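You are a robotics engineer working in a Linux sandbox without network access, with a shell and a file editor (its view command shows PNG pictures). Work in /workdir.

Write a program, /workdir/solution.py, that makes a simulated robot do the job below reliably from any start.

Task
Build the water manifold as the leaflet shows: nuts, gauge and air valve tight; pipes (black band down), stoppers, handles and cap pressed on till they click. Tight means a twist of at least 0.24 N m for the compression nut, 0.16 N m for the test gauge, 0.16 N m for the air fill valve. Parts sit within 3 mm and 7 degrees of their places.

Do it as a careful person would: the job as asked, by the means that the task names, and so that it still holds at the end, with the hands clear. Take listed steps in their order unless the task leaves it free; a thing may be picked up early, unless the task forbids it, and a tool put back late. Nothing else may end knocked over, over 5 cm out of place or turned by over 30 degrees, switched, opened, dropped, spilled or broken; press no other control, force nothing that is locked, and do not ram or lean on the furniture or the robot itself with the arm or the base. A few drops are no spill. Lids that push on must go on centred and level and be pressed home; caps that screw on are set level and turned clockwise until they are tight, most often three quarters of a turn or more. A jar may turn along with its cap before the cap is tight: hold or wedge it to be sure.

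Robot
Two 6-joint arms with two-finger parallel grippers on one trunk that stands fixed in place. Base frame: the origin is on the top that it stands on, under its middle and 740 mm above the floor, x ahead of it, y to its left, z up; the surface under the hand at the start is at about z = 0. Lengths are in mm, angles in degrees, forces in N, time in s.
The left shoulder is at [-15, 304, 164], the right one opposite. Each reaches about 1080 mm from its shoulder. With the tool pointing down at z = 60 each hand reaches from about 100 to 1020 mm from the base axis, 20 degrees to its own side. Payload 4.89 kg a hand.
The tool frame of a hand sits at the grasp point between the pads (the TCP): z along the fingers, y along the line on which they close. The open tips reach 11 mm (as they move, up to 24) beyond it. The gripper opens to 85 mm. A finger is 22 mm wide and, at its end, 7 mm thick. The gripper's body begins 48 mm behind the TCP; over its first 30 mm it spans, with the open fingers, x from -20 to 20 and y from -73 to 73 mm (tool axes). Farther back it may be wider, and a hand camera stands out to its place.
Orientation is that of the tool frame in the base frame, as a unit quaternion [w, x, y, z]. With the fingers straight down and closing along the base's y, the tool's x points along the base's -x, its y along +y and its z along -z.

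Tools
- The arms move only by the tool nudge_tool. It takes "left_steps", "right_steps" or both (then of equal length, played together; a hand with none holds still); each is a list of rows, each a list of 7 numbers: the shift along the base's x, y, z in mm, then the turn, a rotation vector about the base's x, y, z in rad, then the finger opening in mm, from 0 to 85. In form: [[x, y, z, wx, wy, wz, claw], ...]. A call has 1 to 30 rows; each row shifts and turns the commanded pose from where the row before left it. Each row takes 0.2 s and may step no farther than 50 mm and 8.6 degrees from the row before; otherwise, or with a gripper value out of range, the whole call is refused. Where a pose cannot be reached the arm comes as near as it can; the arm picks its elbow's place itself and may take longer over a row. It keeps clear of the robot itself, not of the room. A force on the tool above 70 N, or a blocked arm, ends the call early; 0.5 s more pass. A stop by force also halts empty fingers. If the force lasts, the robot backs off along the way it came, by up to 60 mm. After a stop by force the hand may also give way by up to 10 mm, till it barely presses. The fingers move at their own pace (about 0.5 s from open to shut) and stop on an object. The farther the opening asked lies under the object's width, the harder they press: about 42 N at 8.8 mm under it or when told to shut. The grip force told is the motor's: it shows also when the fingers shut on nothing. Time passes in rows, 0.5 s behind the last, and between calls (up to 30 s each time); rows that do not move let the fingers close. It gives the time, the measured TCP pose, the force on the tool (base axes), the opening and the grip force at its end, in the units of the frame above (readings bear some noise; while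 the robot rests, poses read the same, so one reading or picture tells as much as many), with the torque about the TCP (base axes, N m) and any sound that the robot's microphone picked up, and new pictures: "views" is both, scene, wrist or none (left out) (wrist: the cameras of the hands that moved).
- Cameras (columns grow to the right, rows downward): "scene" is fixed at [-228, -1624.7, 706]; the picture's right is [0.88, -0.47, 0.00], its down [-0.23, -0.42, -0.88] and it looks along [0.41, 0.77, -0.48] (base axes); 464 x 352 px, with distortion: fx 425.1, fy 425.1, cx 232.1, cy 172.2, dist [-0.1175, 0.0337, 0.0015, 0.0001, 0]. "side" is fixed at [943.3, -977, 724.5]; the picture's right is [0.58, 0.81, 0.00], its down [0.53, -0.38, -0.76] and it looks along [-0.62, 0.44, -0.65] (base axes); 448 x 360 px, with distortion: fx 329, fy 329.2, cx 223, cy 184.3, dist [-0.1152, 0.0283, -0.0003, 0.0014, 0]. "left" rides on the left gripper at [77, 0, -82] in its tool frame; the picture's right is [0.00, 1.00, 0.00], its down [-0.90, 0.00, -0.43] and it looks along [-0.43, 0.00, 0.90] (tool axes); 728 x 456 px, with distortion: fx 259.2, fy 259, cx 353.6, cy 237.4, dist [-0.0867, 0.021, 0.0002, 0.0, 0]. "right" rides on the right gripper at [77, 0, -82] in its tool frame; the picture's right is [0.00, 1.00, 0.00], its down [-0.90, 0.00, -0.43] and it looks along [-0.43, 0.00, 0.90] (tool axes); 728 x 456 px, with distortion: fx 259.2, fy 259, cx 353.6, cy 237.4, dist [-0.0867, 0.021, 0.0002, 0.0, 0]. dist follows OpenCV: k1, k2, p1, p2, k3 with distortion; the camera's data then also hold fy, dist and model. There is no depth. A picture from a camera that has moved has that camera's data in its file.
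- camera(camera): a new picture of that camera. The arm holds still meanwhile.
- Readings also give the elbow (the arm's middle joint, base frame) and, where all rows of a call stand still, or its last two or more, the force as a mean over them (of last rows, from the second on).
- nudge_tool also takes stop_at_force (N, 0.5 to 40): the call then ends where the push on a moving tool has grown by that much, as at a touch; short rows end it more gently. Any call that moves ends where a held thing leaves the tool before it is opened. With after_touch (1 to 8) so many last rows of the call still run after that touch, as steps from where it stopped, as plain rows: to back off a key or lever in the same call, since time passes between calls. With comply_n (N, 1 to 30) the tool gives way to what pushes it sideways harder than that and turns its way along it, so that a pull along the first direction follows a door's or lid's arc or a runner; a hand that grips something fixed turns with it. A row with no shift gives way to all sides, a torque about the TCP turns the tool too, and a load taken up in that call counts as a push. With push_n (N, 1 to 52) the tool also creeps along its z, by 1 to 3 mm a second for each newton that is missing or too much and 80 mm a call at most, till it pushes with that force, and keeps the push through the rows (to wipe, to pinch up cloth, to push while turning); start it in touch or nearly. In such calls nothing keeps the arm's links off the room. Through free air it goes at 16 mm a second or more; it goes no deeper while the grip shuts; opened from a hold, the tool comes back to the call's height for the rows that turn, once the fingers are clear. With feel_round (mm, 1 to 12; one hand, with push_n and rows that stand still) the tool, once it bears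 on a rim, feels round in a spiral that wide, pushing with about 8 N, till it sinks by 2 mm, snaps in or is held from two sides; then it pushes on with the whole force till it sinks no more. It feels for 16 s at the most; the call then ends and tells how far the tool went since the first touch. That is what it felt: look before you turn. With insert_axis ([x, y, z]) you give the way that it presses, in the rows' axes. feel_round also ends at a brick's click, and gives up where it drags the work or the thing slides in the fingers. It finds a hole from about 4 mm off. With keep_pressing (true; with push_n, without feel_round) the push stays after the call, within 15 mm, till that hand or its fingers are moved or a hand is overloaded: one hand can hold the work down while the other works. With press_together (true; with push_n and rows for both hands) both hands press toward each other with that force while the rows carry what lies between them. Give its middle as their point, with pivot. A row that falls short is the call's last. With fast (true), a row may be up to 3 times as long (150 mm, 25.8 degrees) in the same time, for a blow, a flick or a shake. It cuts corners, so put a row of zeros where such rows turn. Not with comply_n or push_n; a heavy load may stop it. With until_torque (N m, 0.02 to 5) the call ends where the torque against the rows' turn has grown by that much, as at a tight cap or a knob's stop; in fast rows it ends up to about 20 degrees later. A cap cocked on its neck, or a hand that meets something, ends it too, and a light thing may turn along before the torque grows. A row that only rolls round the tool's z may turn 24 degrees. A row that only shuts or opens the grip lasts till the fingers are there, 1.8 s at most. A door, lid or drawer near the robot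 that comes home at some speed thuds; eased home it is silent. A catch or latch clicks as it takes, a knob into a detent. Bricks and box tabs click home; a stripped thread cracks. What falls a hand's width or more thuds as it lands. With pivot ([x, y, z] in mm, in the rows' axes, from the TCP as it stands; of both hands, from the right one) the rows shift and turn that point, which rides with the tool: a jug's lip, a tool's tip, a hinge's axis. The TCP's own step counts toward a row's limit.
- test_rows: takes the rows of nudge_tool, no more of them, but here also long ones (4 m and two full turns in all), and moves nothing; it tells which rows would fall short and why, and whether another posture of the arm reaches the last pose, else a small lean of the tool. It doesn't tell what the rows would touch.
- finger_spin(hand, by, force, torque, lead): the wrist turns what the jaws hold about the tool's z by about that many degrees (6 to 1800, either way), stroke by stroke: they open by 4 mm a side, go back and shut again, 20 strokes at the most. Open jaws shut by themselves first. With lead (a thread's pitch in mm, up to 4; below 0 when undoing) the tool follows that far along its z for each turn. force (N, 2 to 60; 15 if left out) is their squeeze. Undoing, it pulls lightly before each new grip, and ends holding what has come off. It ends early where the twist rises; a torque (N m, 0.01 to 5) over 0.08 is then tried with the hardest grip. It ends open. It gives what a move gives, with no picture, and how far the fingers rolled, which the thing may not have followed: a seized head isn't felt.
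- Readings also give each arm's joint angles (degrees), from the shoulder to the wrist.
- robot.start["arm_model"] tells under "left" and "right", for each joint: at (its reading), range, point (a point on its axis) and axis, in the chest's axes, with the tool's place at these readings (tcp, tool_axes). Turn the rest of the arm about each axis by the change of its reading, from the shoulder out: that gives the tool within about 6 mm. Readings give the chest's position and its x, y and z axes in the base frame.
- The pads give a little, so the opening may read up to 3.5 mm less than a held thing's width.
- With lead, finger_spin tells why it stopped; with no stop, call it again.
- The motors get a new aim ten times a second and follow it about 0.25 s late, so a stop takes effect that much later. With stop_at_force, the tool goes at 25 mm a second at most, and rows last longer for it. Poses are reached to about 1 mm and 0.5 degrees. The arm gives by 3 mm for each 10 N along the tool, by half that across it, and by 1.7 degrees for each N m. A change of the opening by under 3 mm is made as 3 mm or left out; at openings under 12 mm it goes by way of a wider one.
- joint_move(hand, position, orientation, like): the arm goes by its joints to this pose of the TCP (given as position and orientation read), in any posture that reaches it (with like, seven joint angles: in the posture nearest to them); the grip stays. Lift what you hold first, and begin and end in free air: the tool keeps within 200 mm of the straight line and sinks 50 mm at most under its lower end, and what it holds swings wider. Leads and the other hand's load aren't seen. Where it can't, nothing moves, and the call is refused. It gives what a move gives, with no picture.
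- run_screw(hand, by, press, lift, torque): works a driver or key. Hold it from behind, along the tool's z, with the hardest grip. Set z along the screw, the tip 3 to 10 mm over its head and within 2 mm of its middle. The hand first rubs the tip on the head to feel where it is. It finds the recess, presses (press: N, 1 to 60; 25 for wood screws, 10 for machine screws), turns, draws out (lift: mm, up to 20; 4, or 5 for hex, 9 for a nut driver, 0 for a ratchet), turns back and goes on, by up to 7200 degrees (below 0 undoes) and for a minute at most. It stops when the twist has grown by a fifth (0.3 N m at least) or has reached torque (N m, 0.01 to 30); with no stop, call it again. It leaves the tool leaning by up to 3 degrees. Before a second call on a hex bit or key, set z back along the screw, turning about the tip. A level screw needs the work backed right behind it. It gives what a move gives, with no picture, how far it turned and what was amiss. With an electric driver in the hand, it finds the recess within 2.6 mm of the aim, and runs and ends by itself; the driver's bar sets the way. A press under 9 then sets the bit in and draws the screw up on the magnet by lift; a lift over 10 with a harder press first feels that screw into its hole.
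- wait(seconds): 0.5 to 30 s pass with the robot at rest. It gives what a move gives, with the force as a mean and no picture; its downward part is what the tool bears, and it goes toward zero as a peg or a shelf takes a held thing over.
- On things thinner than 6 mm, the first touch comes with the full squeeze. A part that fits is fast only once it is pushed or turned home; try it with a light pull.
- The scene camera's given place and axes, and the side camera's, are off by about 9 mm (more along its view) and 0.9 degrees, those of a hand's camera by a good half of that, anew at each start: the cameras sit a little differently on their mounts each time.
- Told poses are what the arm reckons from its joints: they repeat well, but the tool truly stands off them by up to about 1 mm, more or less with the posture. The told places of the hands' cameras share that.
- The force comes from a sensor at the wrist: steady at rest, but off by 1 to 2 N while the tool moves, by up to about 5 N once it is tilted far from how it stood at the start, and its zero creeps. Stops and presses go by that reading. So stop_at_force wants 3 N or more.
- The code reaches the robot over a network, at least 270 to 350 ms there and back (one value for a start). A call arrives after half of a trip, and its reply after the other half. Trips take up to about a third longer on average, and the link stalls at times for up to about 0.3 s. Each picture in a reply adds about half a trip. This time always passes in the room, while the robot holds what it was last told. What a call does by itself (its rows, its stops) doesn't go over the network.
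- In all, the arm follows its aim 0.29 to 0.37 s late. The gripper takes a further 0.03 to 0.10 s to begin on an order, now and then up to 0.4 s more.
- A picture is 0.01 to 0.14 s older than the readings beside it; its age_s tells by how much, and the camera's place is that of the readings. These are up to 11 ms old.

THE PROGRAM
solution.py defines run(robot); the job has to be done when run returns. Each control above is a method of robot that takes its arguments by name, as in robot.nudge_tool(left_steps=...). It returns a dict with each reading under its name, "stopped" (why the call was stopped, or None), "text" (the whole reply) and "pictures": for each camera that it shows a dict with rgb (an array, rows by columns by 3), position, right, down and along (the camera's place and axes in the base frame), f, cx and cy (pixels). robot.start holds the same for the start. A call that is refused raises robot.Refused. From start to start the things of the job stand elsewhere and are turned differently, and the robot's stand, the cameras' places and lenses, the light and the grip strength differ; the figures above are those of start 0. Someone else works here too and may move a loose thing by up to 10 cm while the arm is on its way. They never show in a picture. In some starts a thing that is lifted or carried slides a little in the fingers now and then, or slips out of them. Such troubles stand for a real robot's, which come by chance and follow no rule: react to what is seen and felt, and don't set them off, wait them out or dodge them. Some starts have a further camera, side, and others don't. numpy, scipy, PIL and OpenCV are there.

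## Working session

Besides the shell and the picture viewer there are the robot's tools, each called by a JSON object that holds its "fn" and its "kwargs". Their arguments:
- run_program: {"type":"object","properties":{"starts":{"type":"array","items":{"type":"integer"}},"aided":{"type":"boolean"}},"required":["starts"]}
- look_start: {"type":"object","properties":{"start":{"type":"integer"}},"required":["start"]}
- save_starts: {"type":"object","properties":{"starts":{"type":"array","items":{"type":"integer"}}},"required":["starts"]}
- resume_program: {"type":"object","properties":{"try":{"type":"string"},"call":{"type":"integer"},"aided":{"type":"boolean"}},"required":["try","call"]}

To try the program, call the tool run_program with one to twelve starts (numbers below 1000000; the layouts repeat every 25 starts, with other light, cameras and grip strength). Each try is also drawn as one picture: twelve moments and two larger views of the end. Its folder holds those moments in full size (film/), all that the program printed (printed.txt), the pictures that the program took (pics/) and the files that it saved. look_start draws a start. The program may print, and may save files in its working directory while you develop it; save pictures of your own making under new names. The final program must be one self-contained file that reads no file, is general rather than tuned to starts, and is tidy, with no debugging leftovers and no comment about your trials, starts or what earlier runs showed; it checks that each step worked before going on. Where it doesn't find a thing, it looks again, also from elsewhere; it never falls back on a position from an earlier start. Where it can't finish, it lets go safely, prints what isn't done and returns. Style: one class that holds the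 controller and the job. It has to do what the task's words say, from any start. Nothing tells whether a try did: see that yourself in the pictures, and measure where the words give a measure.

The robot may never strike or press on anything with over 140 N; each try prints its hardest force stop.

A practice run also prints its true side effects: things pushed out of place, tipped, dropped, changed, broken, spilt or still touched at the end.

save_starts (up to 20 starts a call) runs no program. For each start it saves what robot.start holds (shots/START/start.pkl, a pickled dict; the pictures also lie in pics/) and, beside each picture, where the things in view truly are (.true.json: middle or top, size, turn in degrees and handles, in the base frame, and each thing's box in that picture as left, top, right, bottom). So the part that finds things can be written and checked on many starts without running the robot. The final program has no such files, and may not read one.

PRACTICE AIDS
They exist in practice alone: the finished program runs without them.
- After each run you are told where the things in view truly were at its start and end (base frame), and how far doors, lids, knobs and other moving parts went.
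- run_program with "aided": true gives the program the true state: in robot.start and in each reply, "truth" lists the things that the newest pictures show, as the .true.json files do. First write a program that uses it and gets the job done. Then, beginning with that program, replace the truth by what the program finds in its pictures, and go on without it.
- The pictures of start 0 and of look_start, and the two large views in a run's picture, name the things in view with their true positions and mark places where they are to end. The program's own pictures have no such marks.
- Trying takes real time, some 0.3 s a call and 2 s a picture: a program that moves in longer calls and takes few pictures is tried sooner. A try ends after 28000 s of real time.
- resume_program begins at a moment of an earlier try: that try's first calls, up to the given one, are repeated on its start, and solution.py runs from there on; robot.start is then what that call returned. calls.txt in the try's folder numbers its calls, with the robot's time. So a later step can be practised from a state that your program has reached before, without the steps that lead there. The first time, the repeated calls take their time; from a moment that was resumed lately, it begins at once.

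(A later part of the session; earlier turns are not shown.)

View /workdir/tmp/a.png

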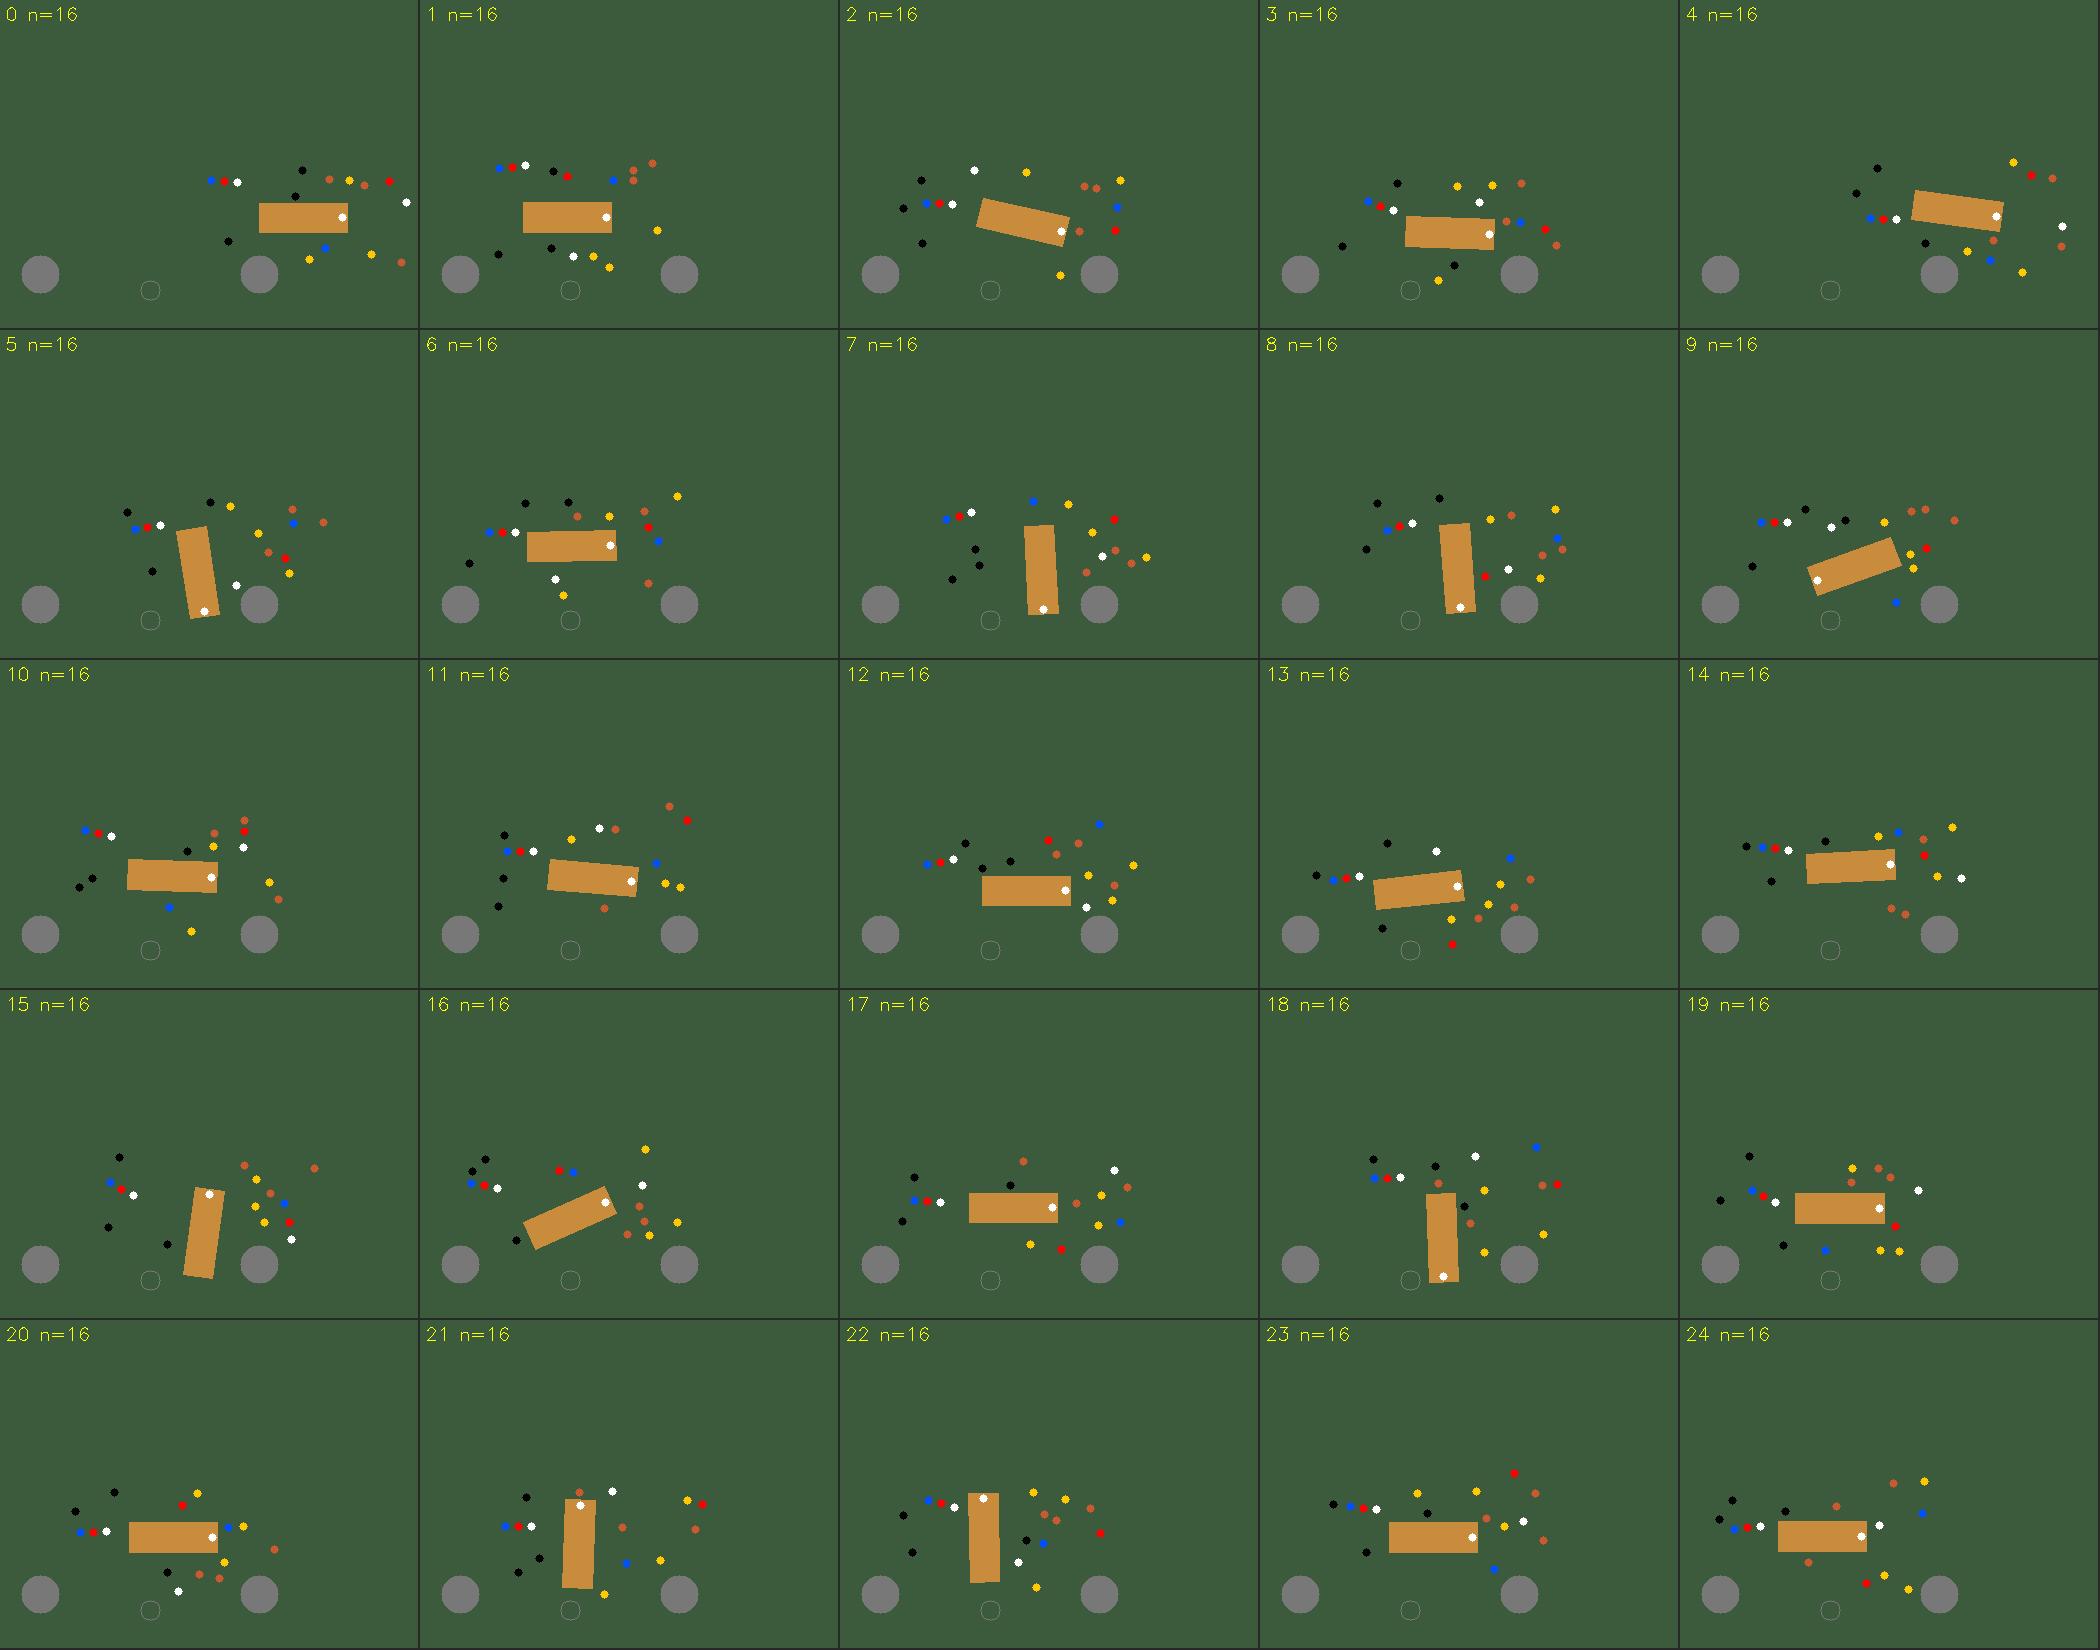

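```bash
cd /workdir; python3 - <<'E'
import pickle
for s in range(25):
    d=pickle.load(open(f'shots/{s}/start.pkl','rb'))
    a=d['arm_model']
    print(s,a['left']['point'][0],a['right']['point'][0],d['chest position'],d['right_joint angles'],d['left_joint angles'])
E
cat > solution.py <<'E'
import numpy as np, pickle, os, time
from scipy.spatial.transform import Rotation as Rot
def quat(q): return Rot.from_quat([q[1],q[2],q[3],q[0]]).as_matrix()
def down(yaw,tilt=0): return Rot.from_euler('z',yaw,degrees=True).as_matrix()@np.diag([-1.,1,-1])@Rot.from_euler('y',tilt,degrees=True).as_matrix()
def run(robot):
    print(os.getcwd(), os.listdir('.'), os.path.exists('/workdir/tmp'), [m for m in dir(robot) if not m.startswith('_')])
    st={'r':robot.start}
    print(robot.start.get('truth'))
    shots=[]
    def go(h,p,R,gap=85):
        r=st['r']; p0=np.array(r[h+'_position']); R0=quat(r[h+'_orientation'])
        d=np.array(p)-p0; w=Rot.from_matrix(R@R0.T).as_rotvec()
        n=int(max(np.linalg.norm(d)/40,np.degrees(np.linalg.norm(w))/8))+1
        rows=[[*map(float,d/n),*map(float,w/n),gap]]*n
        for k in range(0,n,30):
            t=time.time(); st['r']=robot.nudge_tool(**{h+'_steps':rows[k:k+30]})
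        r=st['r']; print(h,np.round(p),r[h+'_position'],r[h+'_joint angles'],r['stopped'],round(time.time()-t,2),r['clock'])
    def shot(h):
        t=time.time(); r=robot.camera(camera=h); print('pic',len(shots),round(time.time()-t,2))
        if not shots: print(r['text'],list(r))
        shots.append((h,r['pictures'][h],{k:v for k,v in st['r'].items() if k!='pictures'}))
    def view(h,target,yaw,tilt,dist):
        R=down(yaw,tilt); along=R@np.array([-0.43,0,0.9]); cam=np.array(target)-along*dist
        go(h,cam-R@np.array([77,0,-82.]),R); shot(h)
    go('left',[450,450,330],down(0))
    go('right',[400,-144,330],down(0))
    print(st['r']['text'])
    for y in (-90,10,110):
        view('right',[278,y,40],0,0,190)
    for y in (110,10,-90):
        view('right',[278,y,40],0,25,190)
    view('right',[278,10,40],0,25,300)
    view('right',[278,10,40],90,0,250)
    view('right',[278,10,40],170,0,250)
    view('right',[278,-90,40],170,-10,190)
    view('right',[278,90,40],170,-10,190)
    view('right',[278,10,40],90,0,250)
    view('right',[440,30,10],0,25,180)
    view('right',[440,-200,10],0,25,180)
    view('right',[330,-380,10],0,25,200)
    go('right',[400,-300,330],down(0))
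    view('left',[450,220,40],0,0,220)
    view('left',[450,220,40],0,25,220)
    view('left',[160,140,10],90,25,200)
    view('left',[160,140,10],90,0,200)
    pickle.dump(shots,open('shots.pkl','wb'))
E
```

```text
0 [60.0, 420.0, 0.0] [60.0, -420.0, 0.0] [0.1, 0.1, 164.0] [-88.5, 1.2, 0.0, 92.1, 93.3, 90.0, -88.4] [32.9, 12.7, 0.0, 86.4, 99.2, 90.0, 32.9]
1 [60.0, 420.0, 0.0] [60.0, -420.0, 0.0] [0.0, 0.0, 164.1] [15.8, 6.9, 0.0, 91.4, 98.4, 90.0, 15.9] [-13.3, 7.5, 0.0, 90.9, 98.5, 90.0, -13.2]
2 [60.0, 420.0, 0.0] [60.0, -420.0, 0.0] [0.0, -0.1, 164.1] [10.6, 7.8, 0.0, 83.8, 91.6, 90.0, 10.6] [10.3, 7.5, 0.0, 93.0, 100.4, 89.9, 10.3]
3 [60.0, 420.0, 0.0] [60.0, -420.0, 0.0] [0.0, 0.1, 164.1] [0.5, 6.3, 0.0, 83.4, 89.7, 90.0, 0.5] [10.5, 2.2, 0.0, 100.9, 103.1, 90.0, 10.5]
4 [60.0, 420.0, 0.0] [60.0, -420.0, 0.0] [0.0, 0.1, 164.1] [-88.4, 2.2, 0.0, 99.9, 102.2, 90.0, -88.4] [41.9, 8.9, 0.0, 83.4, 92.4, 90.1, 41.9]
5 [60.0, 420.0, 0.0] [60.0, -420.0, 0.0] [0.0, 0.1, 164.0] [-81.5, 2.5, 0.0, 92.1, 94.6, 90.0, -81.5] [31.6, 10.8, 0.0, 85.8, 96.7, 90.0, 31.6]
6 [60.0, 420.0, 0.0] [60.0, -420.0, 0.0] [-0.0, -0.1, 164.0] [23.8, 15.3, 0.0, 78.3, 93.7, 89.9, 23.8] [-21.7, -11.0, 0.0, 112.6, 101.6, 90.0, -21.7]
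7 [60.0, 420.0, 0.0] [60.0, -420.0, 0.0] [-0.1, -0.2, 164.1] [-63.1, 3.1, 0.0, 95.8, 98.8, 90.0, -63.1] [8.7, 0.0, 0.0, 102.0, 102.0, 89.9, 8.6]
8 [60.0, 420.0, 0.0] [60.0, -420.0, 0.0] [-0.1, 0.0, 164.0] [-80.7, 1.6, 0.0, 89.1, 90.7, 90.0, -80.7] [24.6, 16.4, 0.0, 70.1, 86.4, 90.0, 24.7]
9 [60.0, 420.0, 0.0] [60.0, -420.0, 0.0] [-0.1, -0.1, 163.9] [4.1, 15.3, 0.0, 82.5, 97.9, 90.0, 4.1] [-2.0, 13.2, 0.0, 81.4, 94.7, 90.0, -2.0]
10 [60.0, 420.0, 0.0] [60.0, -420.0, 0.0] [-0.0, -0.2, 164.0] [17.4, 8.2, 0.0, 85.5, 93.8, 89.9, 17.4] [-3.7, -2.0, 0.0, 97.8, 95.8, 90.0, -3.7]
11 [60.0, 420.0, 0.0] [60.0, -420.0, 0.0] [0.0, -0.1, 163.9] [10.0, 1.5, 0.0, 100.9, 102.4, 90.0, 10.1] [2.9, -6.7, 0.0, 95.8, 89.1, 90.0, 2.9]
12 [60.0, 420.0, 0.0] [60.0, -420.0, 0.0] [-0.0, -0.2, 163.9] [3.8, -4.9, 0.0, 105.5, 100.6, 90.0, 3.9] [11.3, 2.1, 0.0, 95.6, 97.7, 90.0, 11.3]
13 [60.0, 420.0, 0.0] [60.0, -420.0, 0.0] [0.1, -0.1, 164.1] [20.5, 11.9, 0.0, 85.2, 97.2, 89.9, 20.5] [-14.1, -11.1, 0.0, 108.3, 97.2, 90.0, -14.1]
14 [60.0, 420.0, 0.0] [60.0, -420.0, 0.0] [-0.1, -0.2, 163.9] [12.7, 3.7, 0.0, 95.0, 98.7, 90.0, 12.7] [-8.5, 2.6, 0.0, 97.6, 100.2, 90.0, -8.5]
15 [60.0, 420.0, 0.0] [60.0, -420.0, 0.0] [-0.1, 0.1, 164.1] [-71.2, 2.7, 0.0, 91.6, 94.4, 90.0, -71.2] [18.5, 9.7, 0.0, 87.5, 97.2, 90.0, 18.4]
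16 [60.0, 420.0, 0.0] [60.0, -420.0, 0.0] [0.1, -0.0, 163.9] [23.2, 14.6, 0.0, 74.8, 89.4, 90.0, 23.2] [-19.1, -15.5, 0.0, 101.1, 85.6, 90.0, -19.1]
17 [60.0, 420.0, 0.0] [60.0, -420.0, 0.0] [0.1, 0.2, 163.8] [-52.6, -13.7, 0.0, 99.9, 86.2, 90.0, -52.6] [-3.6, -1.8, 0.0, 91.9, 90.1, 90.0, -3.6]
18 [60.0, 420.0, 0.0] [60.0, -420.0, 0.0] [-0.1, 0.0, 164.1] [-18.9, -0.7, 0.0, 94.9, 94.2, 90.0, -18.8] [21.1, 12.4, 0.0, 81.8, 94.2, 90.0, 21.1]
19 [60.0, 420.0, 0.0] [60.0, -420.0, 0.0] [-0.2, 0.2, 164.0] [20.6, 12.1, 0.0, 85.7, 97.8, 90.0, 20.7] [-9.7, -11.4, 0.0, 103.1, 91.7, 90.0, -9.8]
20 [60.0, 420.0, 0.0] [60.0, -420.0, 0.0] [-0.0, 0.1, 163.9] [11.1, 1.9, 0.0, 95.7, 97.7, 89.9, 11.2] [1.2, -8.2, 0.0, 96.8, 88.6, 90.0, 1.2]
21 [60.0, 420.0, 0.0] [60.0, -420.0, 0.0] [0.1, 0.1, 163.9] [19.2, 10.1, 0.0, 79.8, 89.9, 90.0, 19.2] [-11.9, 4.5, 0.0, 87.5, 92.0, 90.0, -11.9]
22 [60.0, 420.0, 0.0] [60.0, -420.0, 0.0] [0.1, -0.0, 164.0] [5.7, 14.6, 0.0, 82.1, 96.7, 90.0, 5.7] [1.9, 17.8, 0.0, 82.7, 100.6, 90.0, 1.9]
23 [60.0, 420.0, 0.0] [60.0, -420.0, 0.0] [-0.0, -0.0, 164.0] [11.9, 2.9, 0.0, 95.4, 98.3, 90.0, 12.0] [-1.9, 12.1, 0.0, 87.5, 99.7, 90.0, -2.0]
24 [60.0, 420.0, 0.0] [60.0, -420.0, 0.0] [0.0, 0.1, 164.0] [25.0, 16.6, 0.0, 73.3, 89.9, 90.0, 25.0] [-15.3, -15.9, 0.0, 107.0, 91.1, 90.0, -15.2]
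```

{"fn": "run_program", "kwargs": {"starts": [1], "aided": true}}

```text
start 1: the program ran to its end; ended at 61 s after 41 calls; force stops 0; side effects: none; picture: runs/003_start1/film.png
truly, at the start (base frame, mm): water manifold middle [278.0, 10.0, 42.0], turned -90.0 degrees; compression ring middle [486.0, -316.0, 5.0], turned -98.0 degrees; compression ring middle [420.0, -244.0, 5.0], turned -83.0 degrees; compression ring middle [459.0, -243.0, 5.0], turned 112.0 degrees; red pex pipe middle [471.0, 221.0, 53.0], turned -83.0 degrees; compression nut middle [130.0, -91.0, 11.0], turned -138.0 degrees; pipe stopper middle [160.0, 71.0, 11.0], turned 48.0 degrees; red valve handle middle [436.0, 11.0, 7.0], turned -97.0 degrees; white pex pipe middle [477.0, 171.0, 53.0], turned -83.0 degrees; compression nut middle [86.0, -153.0, 11.0], turned 15.0 degrees; pipe stopper middle [136.0, 276.0, 11.0], turned 22.0 degrees; white valve handle middle [128.0, -12.0, 7.0], turned 59.0 degrees; blue pex pipe middle [466.0, 271.0, 53.0], turned -83.0 degrees; compression nut middle [227.0, -336.0, 11.0], turned -5.0 degrees; pipe stopper middle [454.0, 63.0, 11.0], turned 17.0 degrees; blue valve handle middle [423.0, -166.0, 7.0], turned 127.0 degrees
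truly, at the end (base frame, mm): water manifold middle [278.0, 10.0, 42.0], turned -90.0 degrees; compression ring middle [486.0, -316.0, 5.0], turned -98.0 degrees; compression ring middle [420.0, -244.0, 5.0], turned -83.0 degrees; compression ring middle [459.0, -243.0, 5.0], turned 112.0 degrees; red pex pipe middle [471.0, 221.0, 53.0], turned -83.0 degrees; compression nut middle [130.0, -91.0, 11.0], turned -138.0 degrees; pipe stopper middle [160.0, 71.0, 11.0], turned 48.0 degrees; red valve handle middle [436.0, 11.0, 7.0], turned -97.0 degrees; white pex pipe middle [477.0, 171.0, 53.0], turned -83.0 degrees; compression nut middle [86.0, -153.0, 11.0], turned 15.0 degrees; pipe stopper middle [136.0, 276.0, 11.0], turned 22.0 degrees; white valve handle middle [128.0, -12.0, 7.0], turned 59.0 degrees; blue pex pipe middle [466.0, 271.0, 53.0], turned -83.0 degrees; compression nut middle [227.0, -336.0, 11.0], turned -5.0 degrees; pipe stopper middle [454.0, 63.0, 11.0], turned 17.0 degrees; blue valve handle middle [423.0, -166.0, 7.0], turned 127.0 degrees
 allow a turn about the tool's z of: [150.0, -190.0]
chest position: [0.0, 0.0, 164.1]
chest axes: [[1.0, -0.0001, 0.0], [0.0001, 1.0, 0.0], [0.0, 0.0, 1.0]]
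right [273. -90. 129.] [273.2, -89.9, 128.7] [37.2, -8.0, 0.0, 131.1, 123.1, 90.1, 37.3] None 3.47 6.1
pic 0 2.04
taken ['stopped', 'text', 'taken', 'truth', 'pictures']
right [273.  10. 129.] [273.4, 10.2, 129.3] [47.3, 4.7, 0.0, 118.6, 123.0, 89.8, 47.3] None 2.57 8.2
pic 1 1.82
right [273. 110. 129.] [273.4, 110.3, 129.1] [54.7, 16.3, 0.0, 104.5, 120.7, 90.3, 54.7] None 2.53 10.3
pic 2 1.65
right [311. 110. 123.] [311.5, 109.7, 122.7] [43.9, 24.7, 0.0, 92.0, 98.0, 72.4, 40.9] None 4.25 12.8
pic 3 2.55
right [311.  10. 123.] [310.8, 10.1, 122.3] [36.6, 14.6, 0.0, 105.8, 100.1, 75.2, 33.9] None 2.94 15.1
pic 4 1.66
right [311. -90. 123.] [311.9, -90.2, 122.9] [26.9, 5.0, 0.0, 116.8, 99.8, 79.0, 24.8] None 2.59 17.4
pic 5 1.67
right [310.  10. 232.] [309.8, 10.2, 232.6] [36.9, 9.1, 0.0, 95.2, 83.6, 75.6, 34.3] None 2.89 19.7
pic 6 2.06
right [278. -20. 183.] [278.2, -21.0, 183.4] [44.4, -2.8, 0.0, 117.2, 114.2, 90.3, -45.6] None 5.38 23.6
pic 7 1.92
right [308.   5. 183.] [307.6, 4.6, 183.5] [43.9, 2.2, 0.0, 112.4, 114.5, 90.0, -125.9] None 5.34 27.4
pic 8 2.01
right [298. -93. 127.] [297.7, -94.0, 126.3] [30.3, -4.0, 0.0, 126.5, 115.1, 83.4, -140.3] None 2.63 29.5
pic 9 1.65
right [298.  87. 127.] [296.8, 86.8, 126.9] [47.4, 16.3, 0.0, 103.8, 114.3, 81.8, -122.7] None 3.07 32.0
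pic 10 1.78
right [278. -20. 183.] [279.0, -21.5, 183.2] [44.0, -3.1, 0.0, 117.8, 114.9, 89.8, -46.0] None 6.17 36.1
pic 11 2.08
right [473.  30.  83.] [473.5, 30.4, 82.3] [29.9, 33.0, 0.0, 84.6, 95.5, 77.9, 27.1] None 5.59 40.0
pic 12 1.86
right [ 473. -200.   83.] [473.1, -199.7, 83.2] [9.2, 18.0, 0.0, 106.8, 100.1, 86.0, 8.2] None 3.67 42.8
pic 13 1.61
right [ 363. -380.  103.] [363.3, -380.2, 102.3] [-13.8, -3.7, 0.0, 128.7, 100.7, 95.4, -12.3] None 3.39 45.5
pic 14 1.97
right [ 400 -300  330] [399.6, -300.1, 329.8] [-2.3, -21.5, 0.0, 109.6, 87.8, 90.2, -2.4] None 4.73 48.5
left [432. 220. 156.] [431.9, 220.2, 155.4] [9.8, -5.7, 0.0, 124.6, 118.9, 90.2, 10.0] None 3.94 51.1
pic 15 1.89
left [483. 220. 153.] [483.2, 219.7, 153.5] [7.0, 13.5, 0.0, 101.1, 89.6, 86.9, 6.4] None 3.23 53.4
pic 16 1.71
left [160. 173. 103.] [185.7, 177.1, 106.2] [2.8, -52.0, 0.0, 156.3, 102.4, 64.9, 85.4] None 8.1 57.3
pic 17 2.18
left [160. 131. 108.] [159.4, 130.9, 107.9] [45.3, -21.6, 0.0, 143.9, 122.5, 90.3, 135.2] None 3.67 59.9
pic 18 1.84
```

```bash
cd /workdir; ls -R runs | head -80; head -c 6000 runs/003_start1/printed.txt; cat runs/003_start1/calls.txt | head
```

```text
runs:
003_start1

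runs/003_start1:
calls.txt
film
film.png
pics
printed.txt
shots.pkl
solution.py

runs/003_start1/film:
00_0s.png
01_6s.png
02_13s.png
03_20s.png
04_27s.png
05_32s.png
06_32s.png
07_40s.png
08_46s.png
09_51s.png
10_57s.png
11_61s.png

runs/003_start1/pics:
000_left.json
000_left.png
000_right.json
000_right.png
000_scene.json
000_scene.png
000_side.json
000_side.png
005_right.json
005_right.png
007_right.json
007_right.png
009_right.json
009_right.png
012_right.json
012_right.png
014_right.json
014_right.png
016_right.json
016_right.png
019_right.json
019_right.png
021_right.json
021_right.png
024_right.json
024_right.png
026_right.json
026_right.png
028_right.json
028_right.png
031_right.json
031_right.png
034_right.json
034_right.png
036_right.json
036_right.png
039_right.json
039_right.png
043_left.json
043_left.png
045_left.json
045_left.png
048_left.json
048_left.png
050_left.json
050_left.png
/workdir/runs/003_start1 ['.link', 'solution.py', 'printed.txt', 'pics'] True ['Refused', 'start']
[{'name': 'water manifold', 'centre': [278.0, 10.0, 42.0], 'size': [340.0, 115.0, 84.0], 'yaw': -90.0, 'tilt': 0, 'foot_top_z': [0.0, 84.0]}, {'name': 'compression ring', 'centre': [486.0, -316.0, 5.0], 'size': [20.0, 20.0, 9.0], 'yaw': -98.0, 'tilt': 0, 'foot_top_z': [0.0, 9.0]}, {'name': 'compression ring', 'centre': [420.0, -244.0, 5.0], 'size': [20.0, 20.0, 9.0], 'yaw': -83.0, 'tilt': 0, 'foot_top_z': [0.0, 9.0]}, {'name': 'compression ring', 'centre': [459.0, -243.0, 5.0], 'size': [20.0, 20.0, 9.0], 'yaw': 112.0, 'tilt': 0, 'foot_top_z': [0.0, 9.0]}, {'name': 'red pex pipe', 'centre': [471.0, 221.0, 53.0], 'size': [15.0, 15.0, 90.0], 'yaw': -83.0, 'tilt': 0, 'foot_top_z': [8.0, 98.0]}, {'name': 'compression nut', 'centre': [130.0, -91.0, 11.0], 'size': [31.0, 31.0, 22.0], 'yaw':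 -138.0, 'tilt': 0, 'foot_top_z': [0.0, 22.0]}, {'name': 'pipe stopper', 'centre': [160.0, 71.0, 11.0], 'size': [21.0, 21.0, 27.0], 'yaw': 48.0, 'tilt': 90, 'foot_top_z': [0.0, 21.0]}, {'name': 'red valve handle', 'centre': [436.0, 11.0, 7.0], 'size': [42.0, 14.0, 19.0], 'yaw': -97.0, 'tilt': 90, 'foot_top_z': [0.0, 14.0]}, {'name': 'white pex pipe', 'centre': [477.0, 171.0, 53.0], 'size': [15.0, 15.0, 90.0], 'yaw': -83.0, 'tilt': 0, 'foot_top_z': [8.0, 98.0]}, {'name': 'compression nut', 'centre': [86.0, -153.0, 11.0], 'size': [31.0, 31.0, 22.0], 'yaw': 15.0, 'tilt': 0, 'foot_top_z': [0.0, 22.0]}, {'name': 'pipe stopper', 'centre': [136.0, 276.0, 11.0], 'size': [21.0, 21.0, 27.0], 'yaw': 22.0, 'tilt': 90, 'foot_top_z': [0.0, 21.0]}, {'name': 'white valve handle', 'centre': [128.0, -12.0, 7.0], 'size': [42.0, 14.0, 19.0], 'yaw': 59.0, 'tilt': 90, 'foot_top_z': [0.0, 14.0]}, {'name': 'blue pex pipe', 'centre': [466.0, 271.0, 53.0], 'size': [15.0, 15.0, 90.0], 'yaw': -83.0, 'tilt': 0, 'foot_top_z': [8.0, 98.0]}, {'name': 'compression nut', 'centre': [227.0, -336.0, 11.0], 'size': [31.0, 31.0, 22.0], 'yaw': -5.0, 'tilt': 0, 'foot_top_z': [0.0, 22.0]}, {'name': 'pipe stopper', 'centre': [454.0, 63.0, 11.0], 'size': [21.0, 21.0, 27.0], 'yaw': 17.0, 'tilt': 90, 'foot_top_z': [0.0, 21.0]}, {'name': 'blue valve handle', 'centre': [423.0, -166.0, 7.0], 'size': [42.0, 14.0, 19.0], 'yaw': 127.0, 'tilt': 90, 'foot_top_z': [0.0, 14.0]}]
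left [450 450 330] [449.6, 450.3, 329.6] [-24.6, -17.2, 0.0, 107.0, 90.0, 89.9, -24.5] None 3.89 1.9
right [ 400 -144  330] [399.8, -143.7, 329.8] [21.3, -10.2, 0.0, 101.8, 91.7, 90.0, 21.3] None 3.14 3.7
clock: 3.7
left_position: [449.7, 450.0, 330.4]
left_orientation: [0.0, -0.001, 1.0, 0.0]
left_contact_force: [0.0, -0.1, -0.1]
left_torque: [0.02, -0.01, -0.01]
left_finger_gap: 85.3
left_gripper_force: 0.0
left_joint angles: [-24.5, -17.1, 0.0, 106.8, 89.7, 90.0, -24.4]
left_elbow: [-51.0, 362.0, 570.1]
right_position: [399.8, -143.7, 329.8]
right_orientation: [0.002, 0.0, 1.0, 0.0]
right_contact_force: [-0.1, -0.2, -0.7]
right_torque: [0.03, 0.0, 0.0]
right_finger_gap: 85.3
right_gripper_force: 0.0
right_joint angles: [21.3, -10.2, 0.0, 101.8, 91.7, 90.0, 21.3]
right_elbow: [-12.9, -441.0, 582.1]
right joints allow a turn about the tool's z of: [150.0, -190.0]
chest position: [0.0, 0.0, 164.1]
chest axes: [[1.0, -0.0001, 0.0], [0.0001, 1.0, 0.0], [0.0, 0.0, 1.0]]
right [273. -90. 129.] [273.2, -89.9, 128.7] [37.2, -8.0, 0.0, 131.1, 123.1, 90.1, 37.3] None 3.47 6.1
pic 0 2.04
taken ['stopped', 'text', 'taken', 'truth', 'pictures']
right [273.  10. 129.] [273.4, 10.2, 129.3] [47.3, 4.7, 0.0, 118.6, 123.0, 89.8, 47.3] None 2.57 8.2
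pic 1 1.82
right [273. 110. 129.] [273.4, 110.3, 129.1] [54.7, 16.3, 0.0, 104.5, 120.7, 90.3, 54.7] None 2.53 10.3
pic 2 1.65
right [311. 110. 123.] [311.5, 109.7, 122.7] [43.9, 24.7, 0.0, 92.0, 98.0, 72.4, 40.9] None 4.25 12.8
pic 3 2.55
right [311.  10. 123.] [310.8, 10.1, 122.3] [36.6, 14.6, 0.0, 105.8, 100.1, 75.2, 33.9] None 2.94 15.1
pic 4 1.66
right [311. -90. 123.] [311.9, -90.2, 122.9] [26.9, 5.0, 0.0, 116.8, 99.8, 79.0, 24.8] None 2.59 17.4
pic 5 1.67
right [310.  10. 232.] [309.8, 10.2, 232.6] [36.9, 9.1, 0.0, 95.2, 83.6, 75.6, 34.3] None 2.89 19.7
pic 6 2.06
right [278. -20. 183.] [278.2, -21.0, 183.4] [44.4, -2.8, 0.0, 117.2, 114.2, 90.3, -45.6] None 5.38 23.6
pic 7 1.92
right [308.   5. 183.] [307.6, 4.6, 183.5] [43.9, 2.2, 0.0, 112.4, 114.5, 90.0, -125.9] None 5.34 27.4
pic 8 2.01
right [298. -93. 127.] [297.7, -94.0, 126.3] [30.3, -4.0, 0.0, 126.5, 115.1, 83.4, -140.3] None 2.63 29.5
pic 9 1.65
right [298.  87. 127.] [296.8, 86.8, 126.9] [47.4, 16.3, 0.0, 103.8, 114.3, 81.8, -122.7] None 3.07 32.0
pic 10 1.78
right [278. -20. 183.] [279.0, -21.5, 183.2] [44.0, -3.1, 0.0, 117.8, 114.9, 89.8, -46.0] None 6.17 36.1
pic 11 2.08
right [473.  30.  83.] [473.5, 30.4, 82.3] [29.9, 33.0, 0.0, 84.6, 95.5, 77.9, 27.1] None 5.59 40.0
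pic 12 1.86
right [ 473. -200.   83.] [473.1, -199.7, 83.2] [9.2, 18.0, 0.0, 106.8, 100.1, 86.0, 8.2] None 3.67 42.8
pic 13 1.61
right [ 363. -380.  103.] [363.3, -380.2, 102.3] [-13.8, -3.7, 0.0, 128.7, 100.7, 95.4, -12.3] None 3.39 45.5
pic 14 1.97
right [ 400 -300  330] [399.6, -300.1, 329.8] [-2.3, -21.5, 0.0, 109.6, 87.8, 90.2, -2.4] None 4.73 48.5
left [432. 220. 156.] [431.9, 220.2, 155.4] [9.8, -5.7, 0.0, 124.6, 118.9, 90.2, 10.0] None 3.94 51.1
pic 15 1.89
left [483. 220. 153.] [483.2, 219.7, 153.5] [7.0, 13.5, 0.0, 101.1, 89.6, 86.9, 6.4] None 3.23 53.4
pic 16 1.71
left [160. 173. 103.] [185.7, 177.1, 106.2] [2.8, -52.0, 0.0, 156.3, 102.4, 64.9, 85.4] None 8.1 57.3
pic 17 2.18
left [160. 131. 108.] [159.4, 130.9, 107.9] [45.3, -21.6, 0.0, 143.9, 122.5, 90.3, 135.2] None 3.67 59.9
pic 18 1.84
1 1.9 s nudge_tool
2 3.7 s nudge_tool
3 6.1 s nudge_tool
4 6.4 s camera
5 8.2 s nudge_tool
6 8.6 s camera
7 10.3 s nudge_tool
8 10.7 s camera
9 12.8 s nudge_tool
10 13.2 s camera
```

View /workdir/runs/003_start1/film.png

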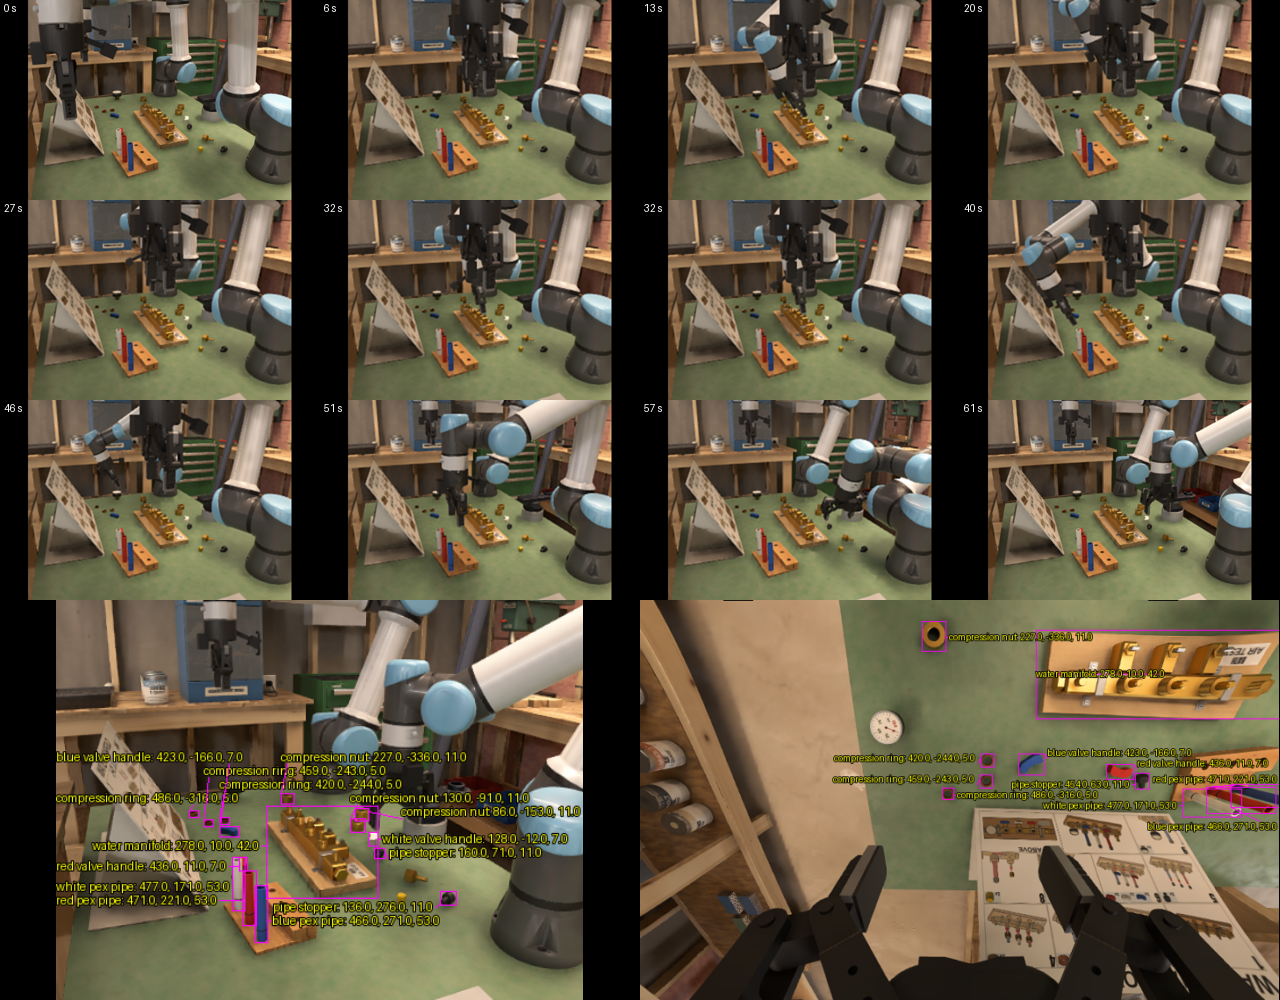

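```bash
cd /workdir; cat > sheet.py <<'E'
import sys,cv2,numpy as np,os
def sheet(ims,out,cols=3,scale=1,labels=None):
    ims=[cv2.resize(i,None,fx=scale,fy=scale,interpolation=cv2.INTER_CUBIC if scale>1 else cv2.INTER_AREA) for i in ims]
    h=max(i.shape[0] for i in ims); w=max(i.shape[1] for i in ims); rows=(len(ims)+cols-1)//cols
    S=np.zeros((h*rows,w*cols,3),np.uint8)
    for j,i in enumerate(ims):
        i=np.ascontiguousarray(i)
        if labels is not None: cv2.putText(i,str(labels[j]),(4,16),0,0.55,(0,255,255),2)
        S[j//cols*h:j//cols*h+i.shape[0],j%cols*w:j%cols*w+i.shape[1]]=i
    cv2.imwrite(out,S)
if __name__=='__main__':
    out,cols,scale=sys.argv[1],int(sys.argv[2]),float(sys.argv[3]); fs=sys.argv[4:]; crop=None
    if ',' in fs[0]: crop=list(map(int,fs[0].split(','))); fs=fs[1:]
    ims=[cv2.imread(f) for f in fs]
    if crop: ims=[i[crop[1]:crop[3],crop[0]:crop[2]] for i in ims]
    sheet(ims,out,cols,scale,[os.path.basename(f)[:-4] for f in fs])
E
P=runs/003_start1/pics; python3 sheet.py tmp/a.png 2 1.9 120,60,620,330 $P/005_right.png $P/009_right.png $P/016_right.png $P/012_right.png $P/026_right.png $P/028_right.png;  python3 sheet.py tmp/b.png 2 1.9 120,60,620,330 $P/034_right.png $P/036_right.png $P/039_right.png $P/043_left.png $P/045_left.png $P/050_left.png
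```

```text
(no output)
```

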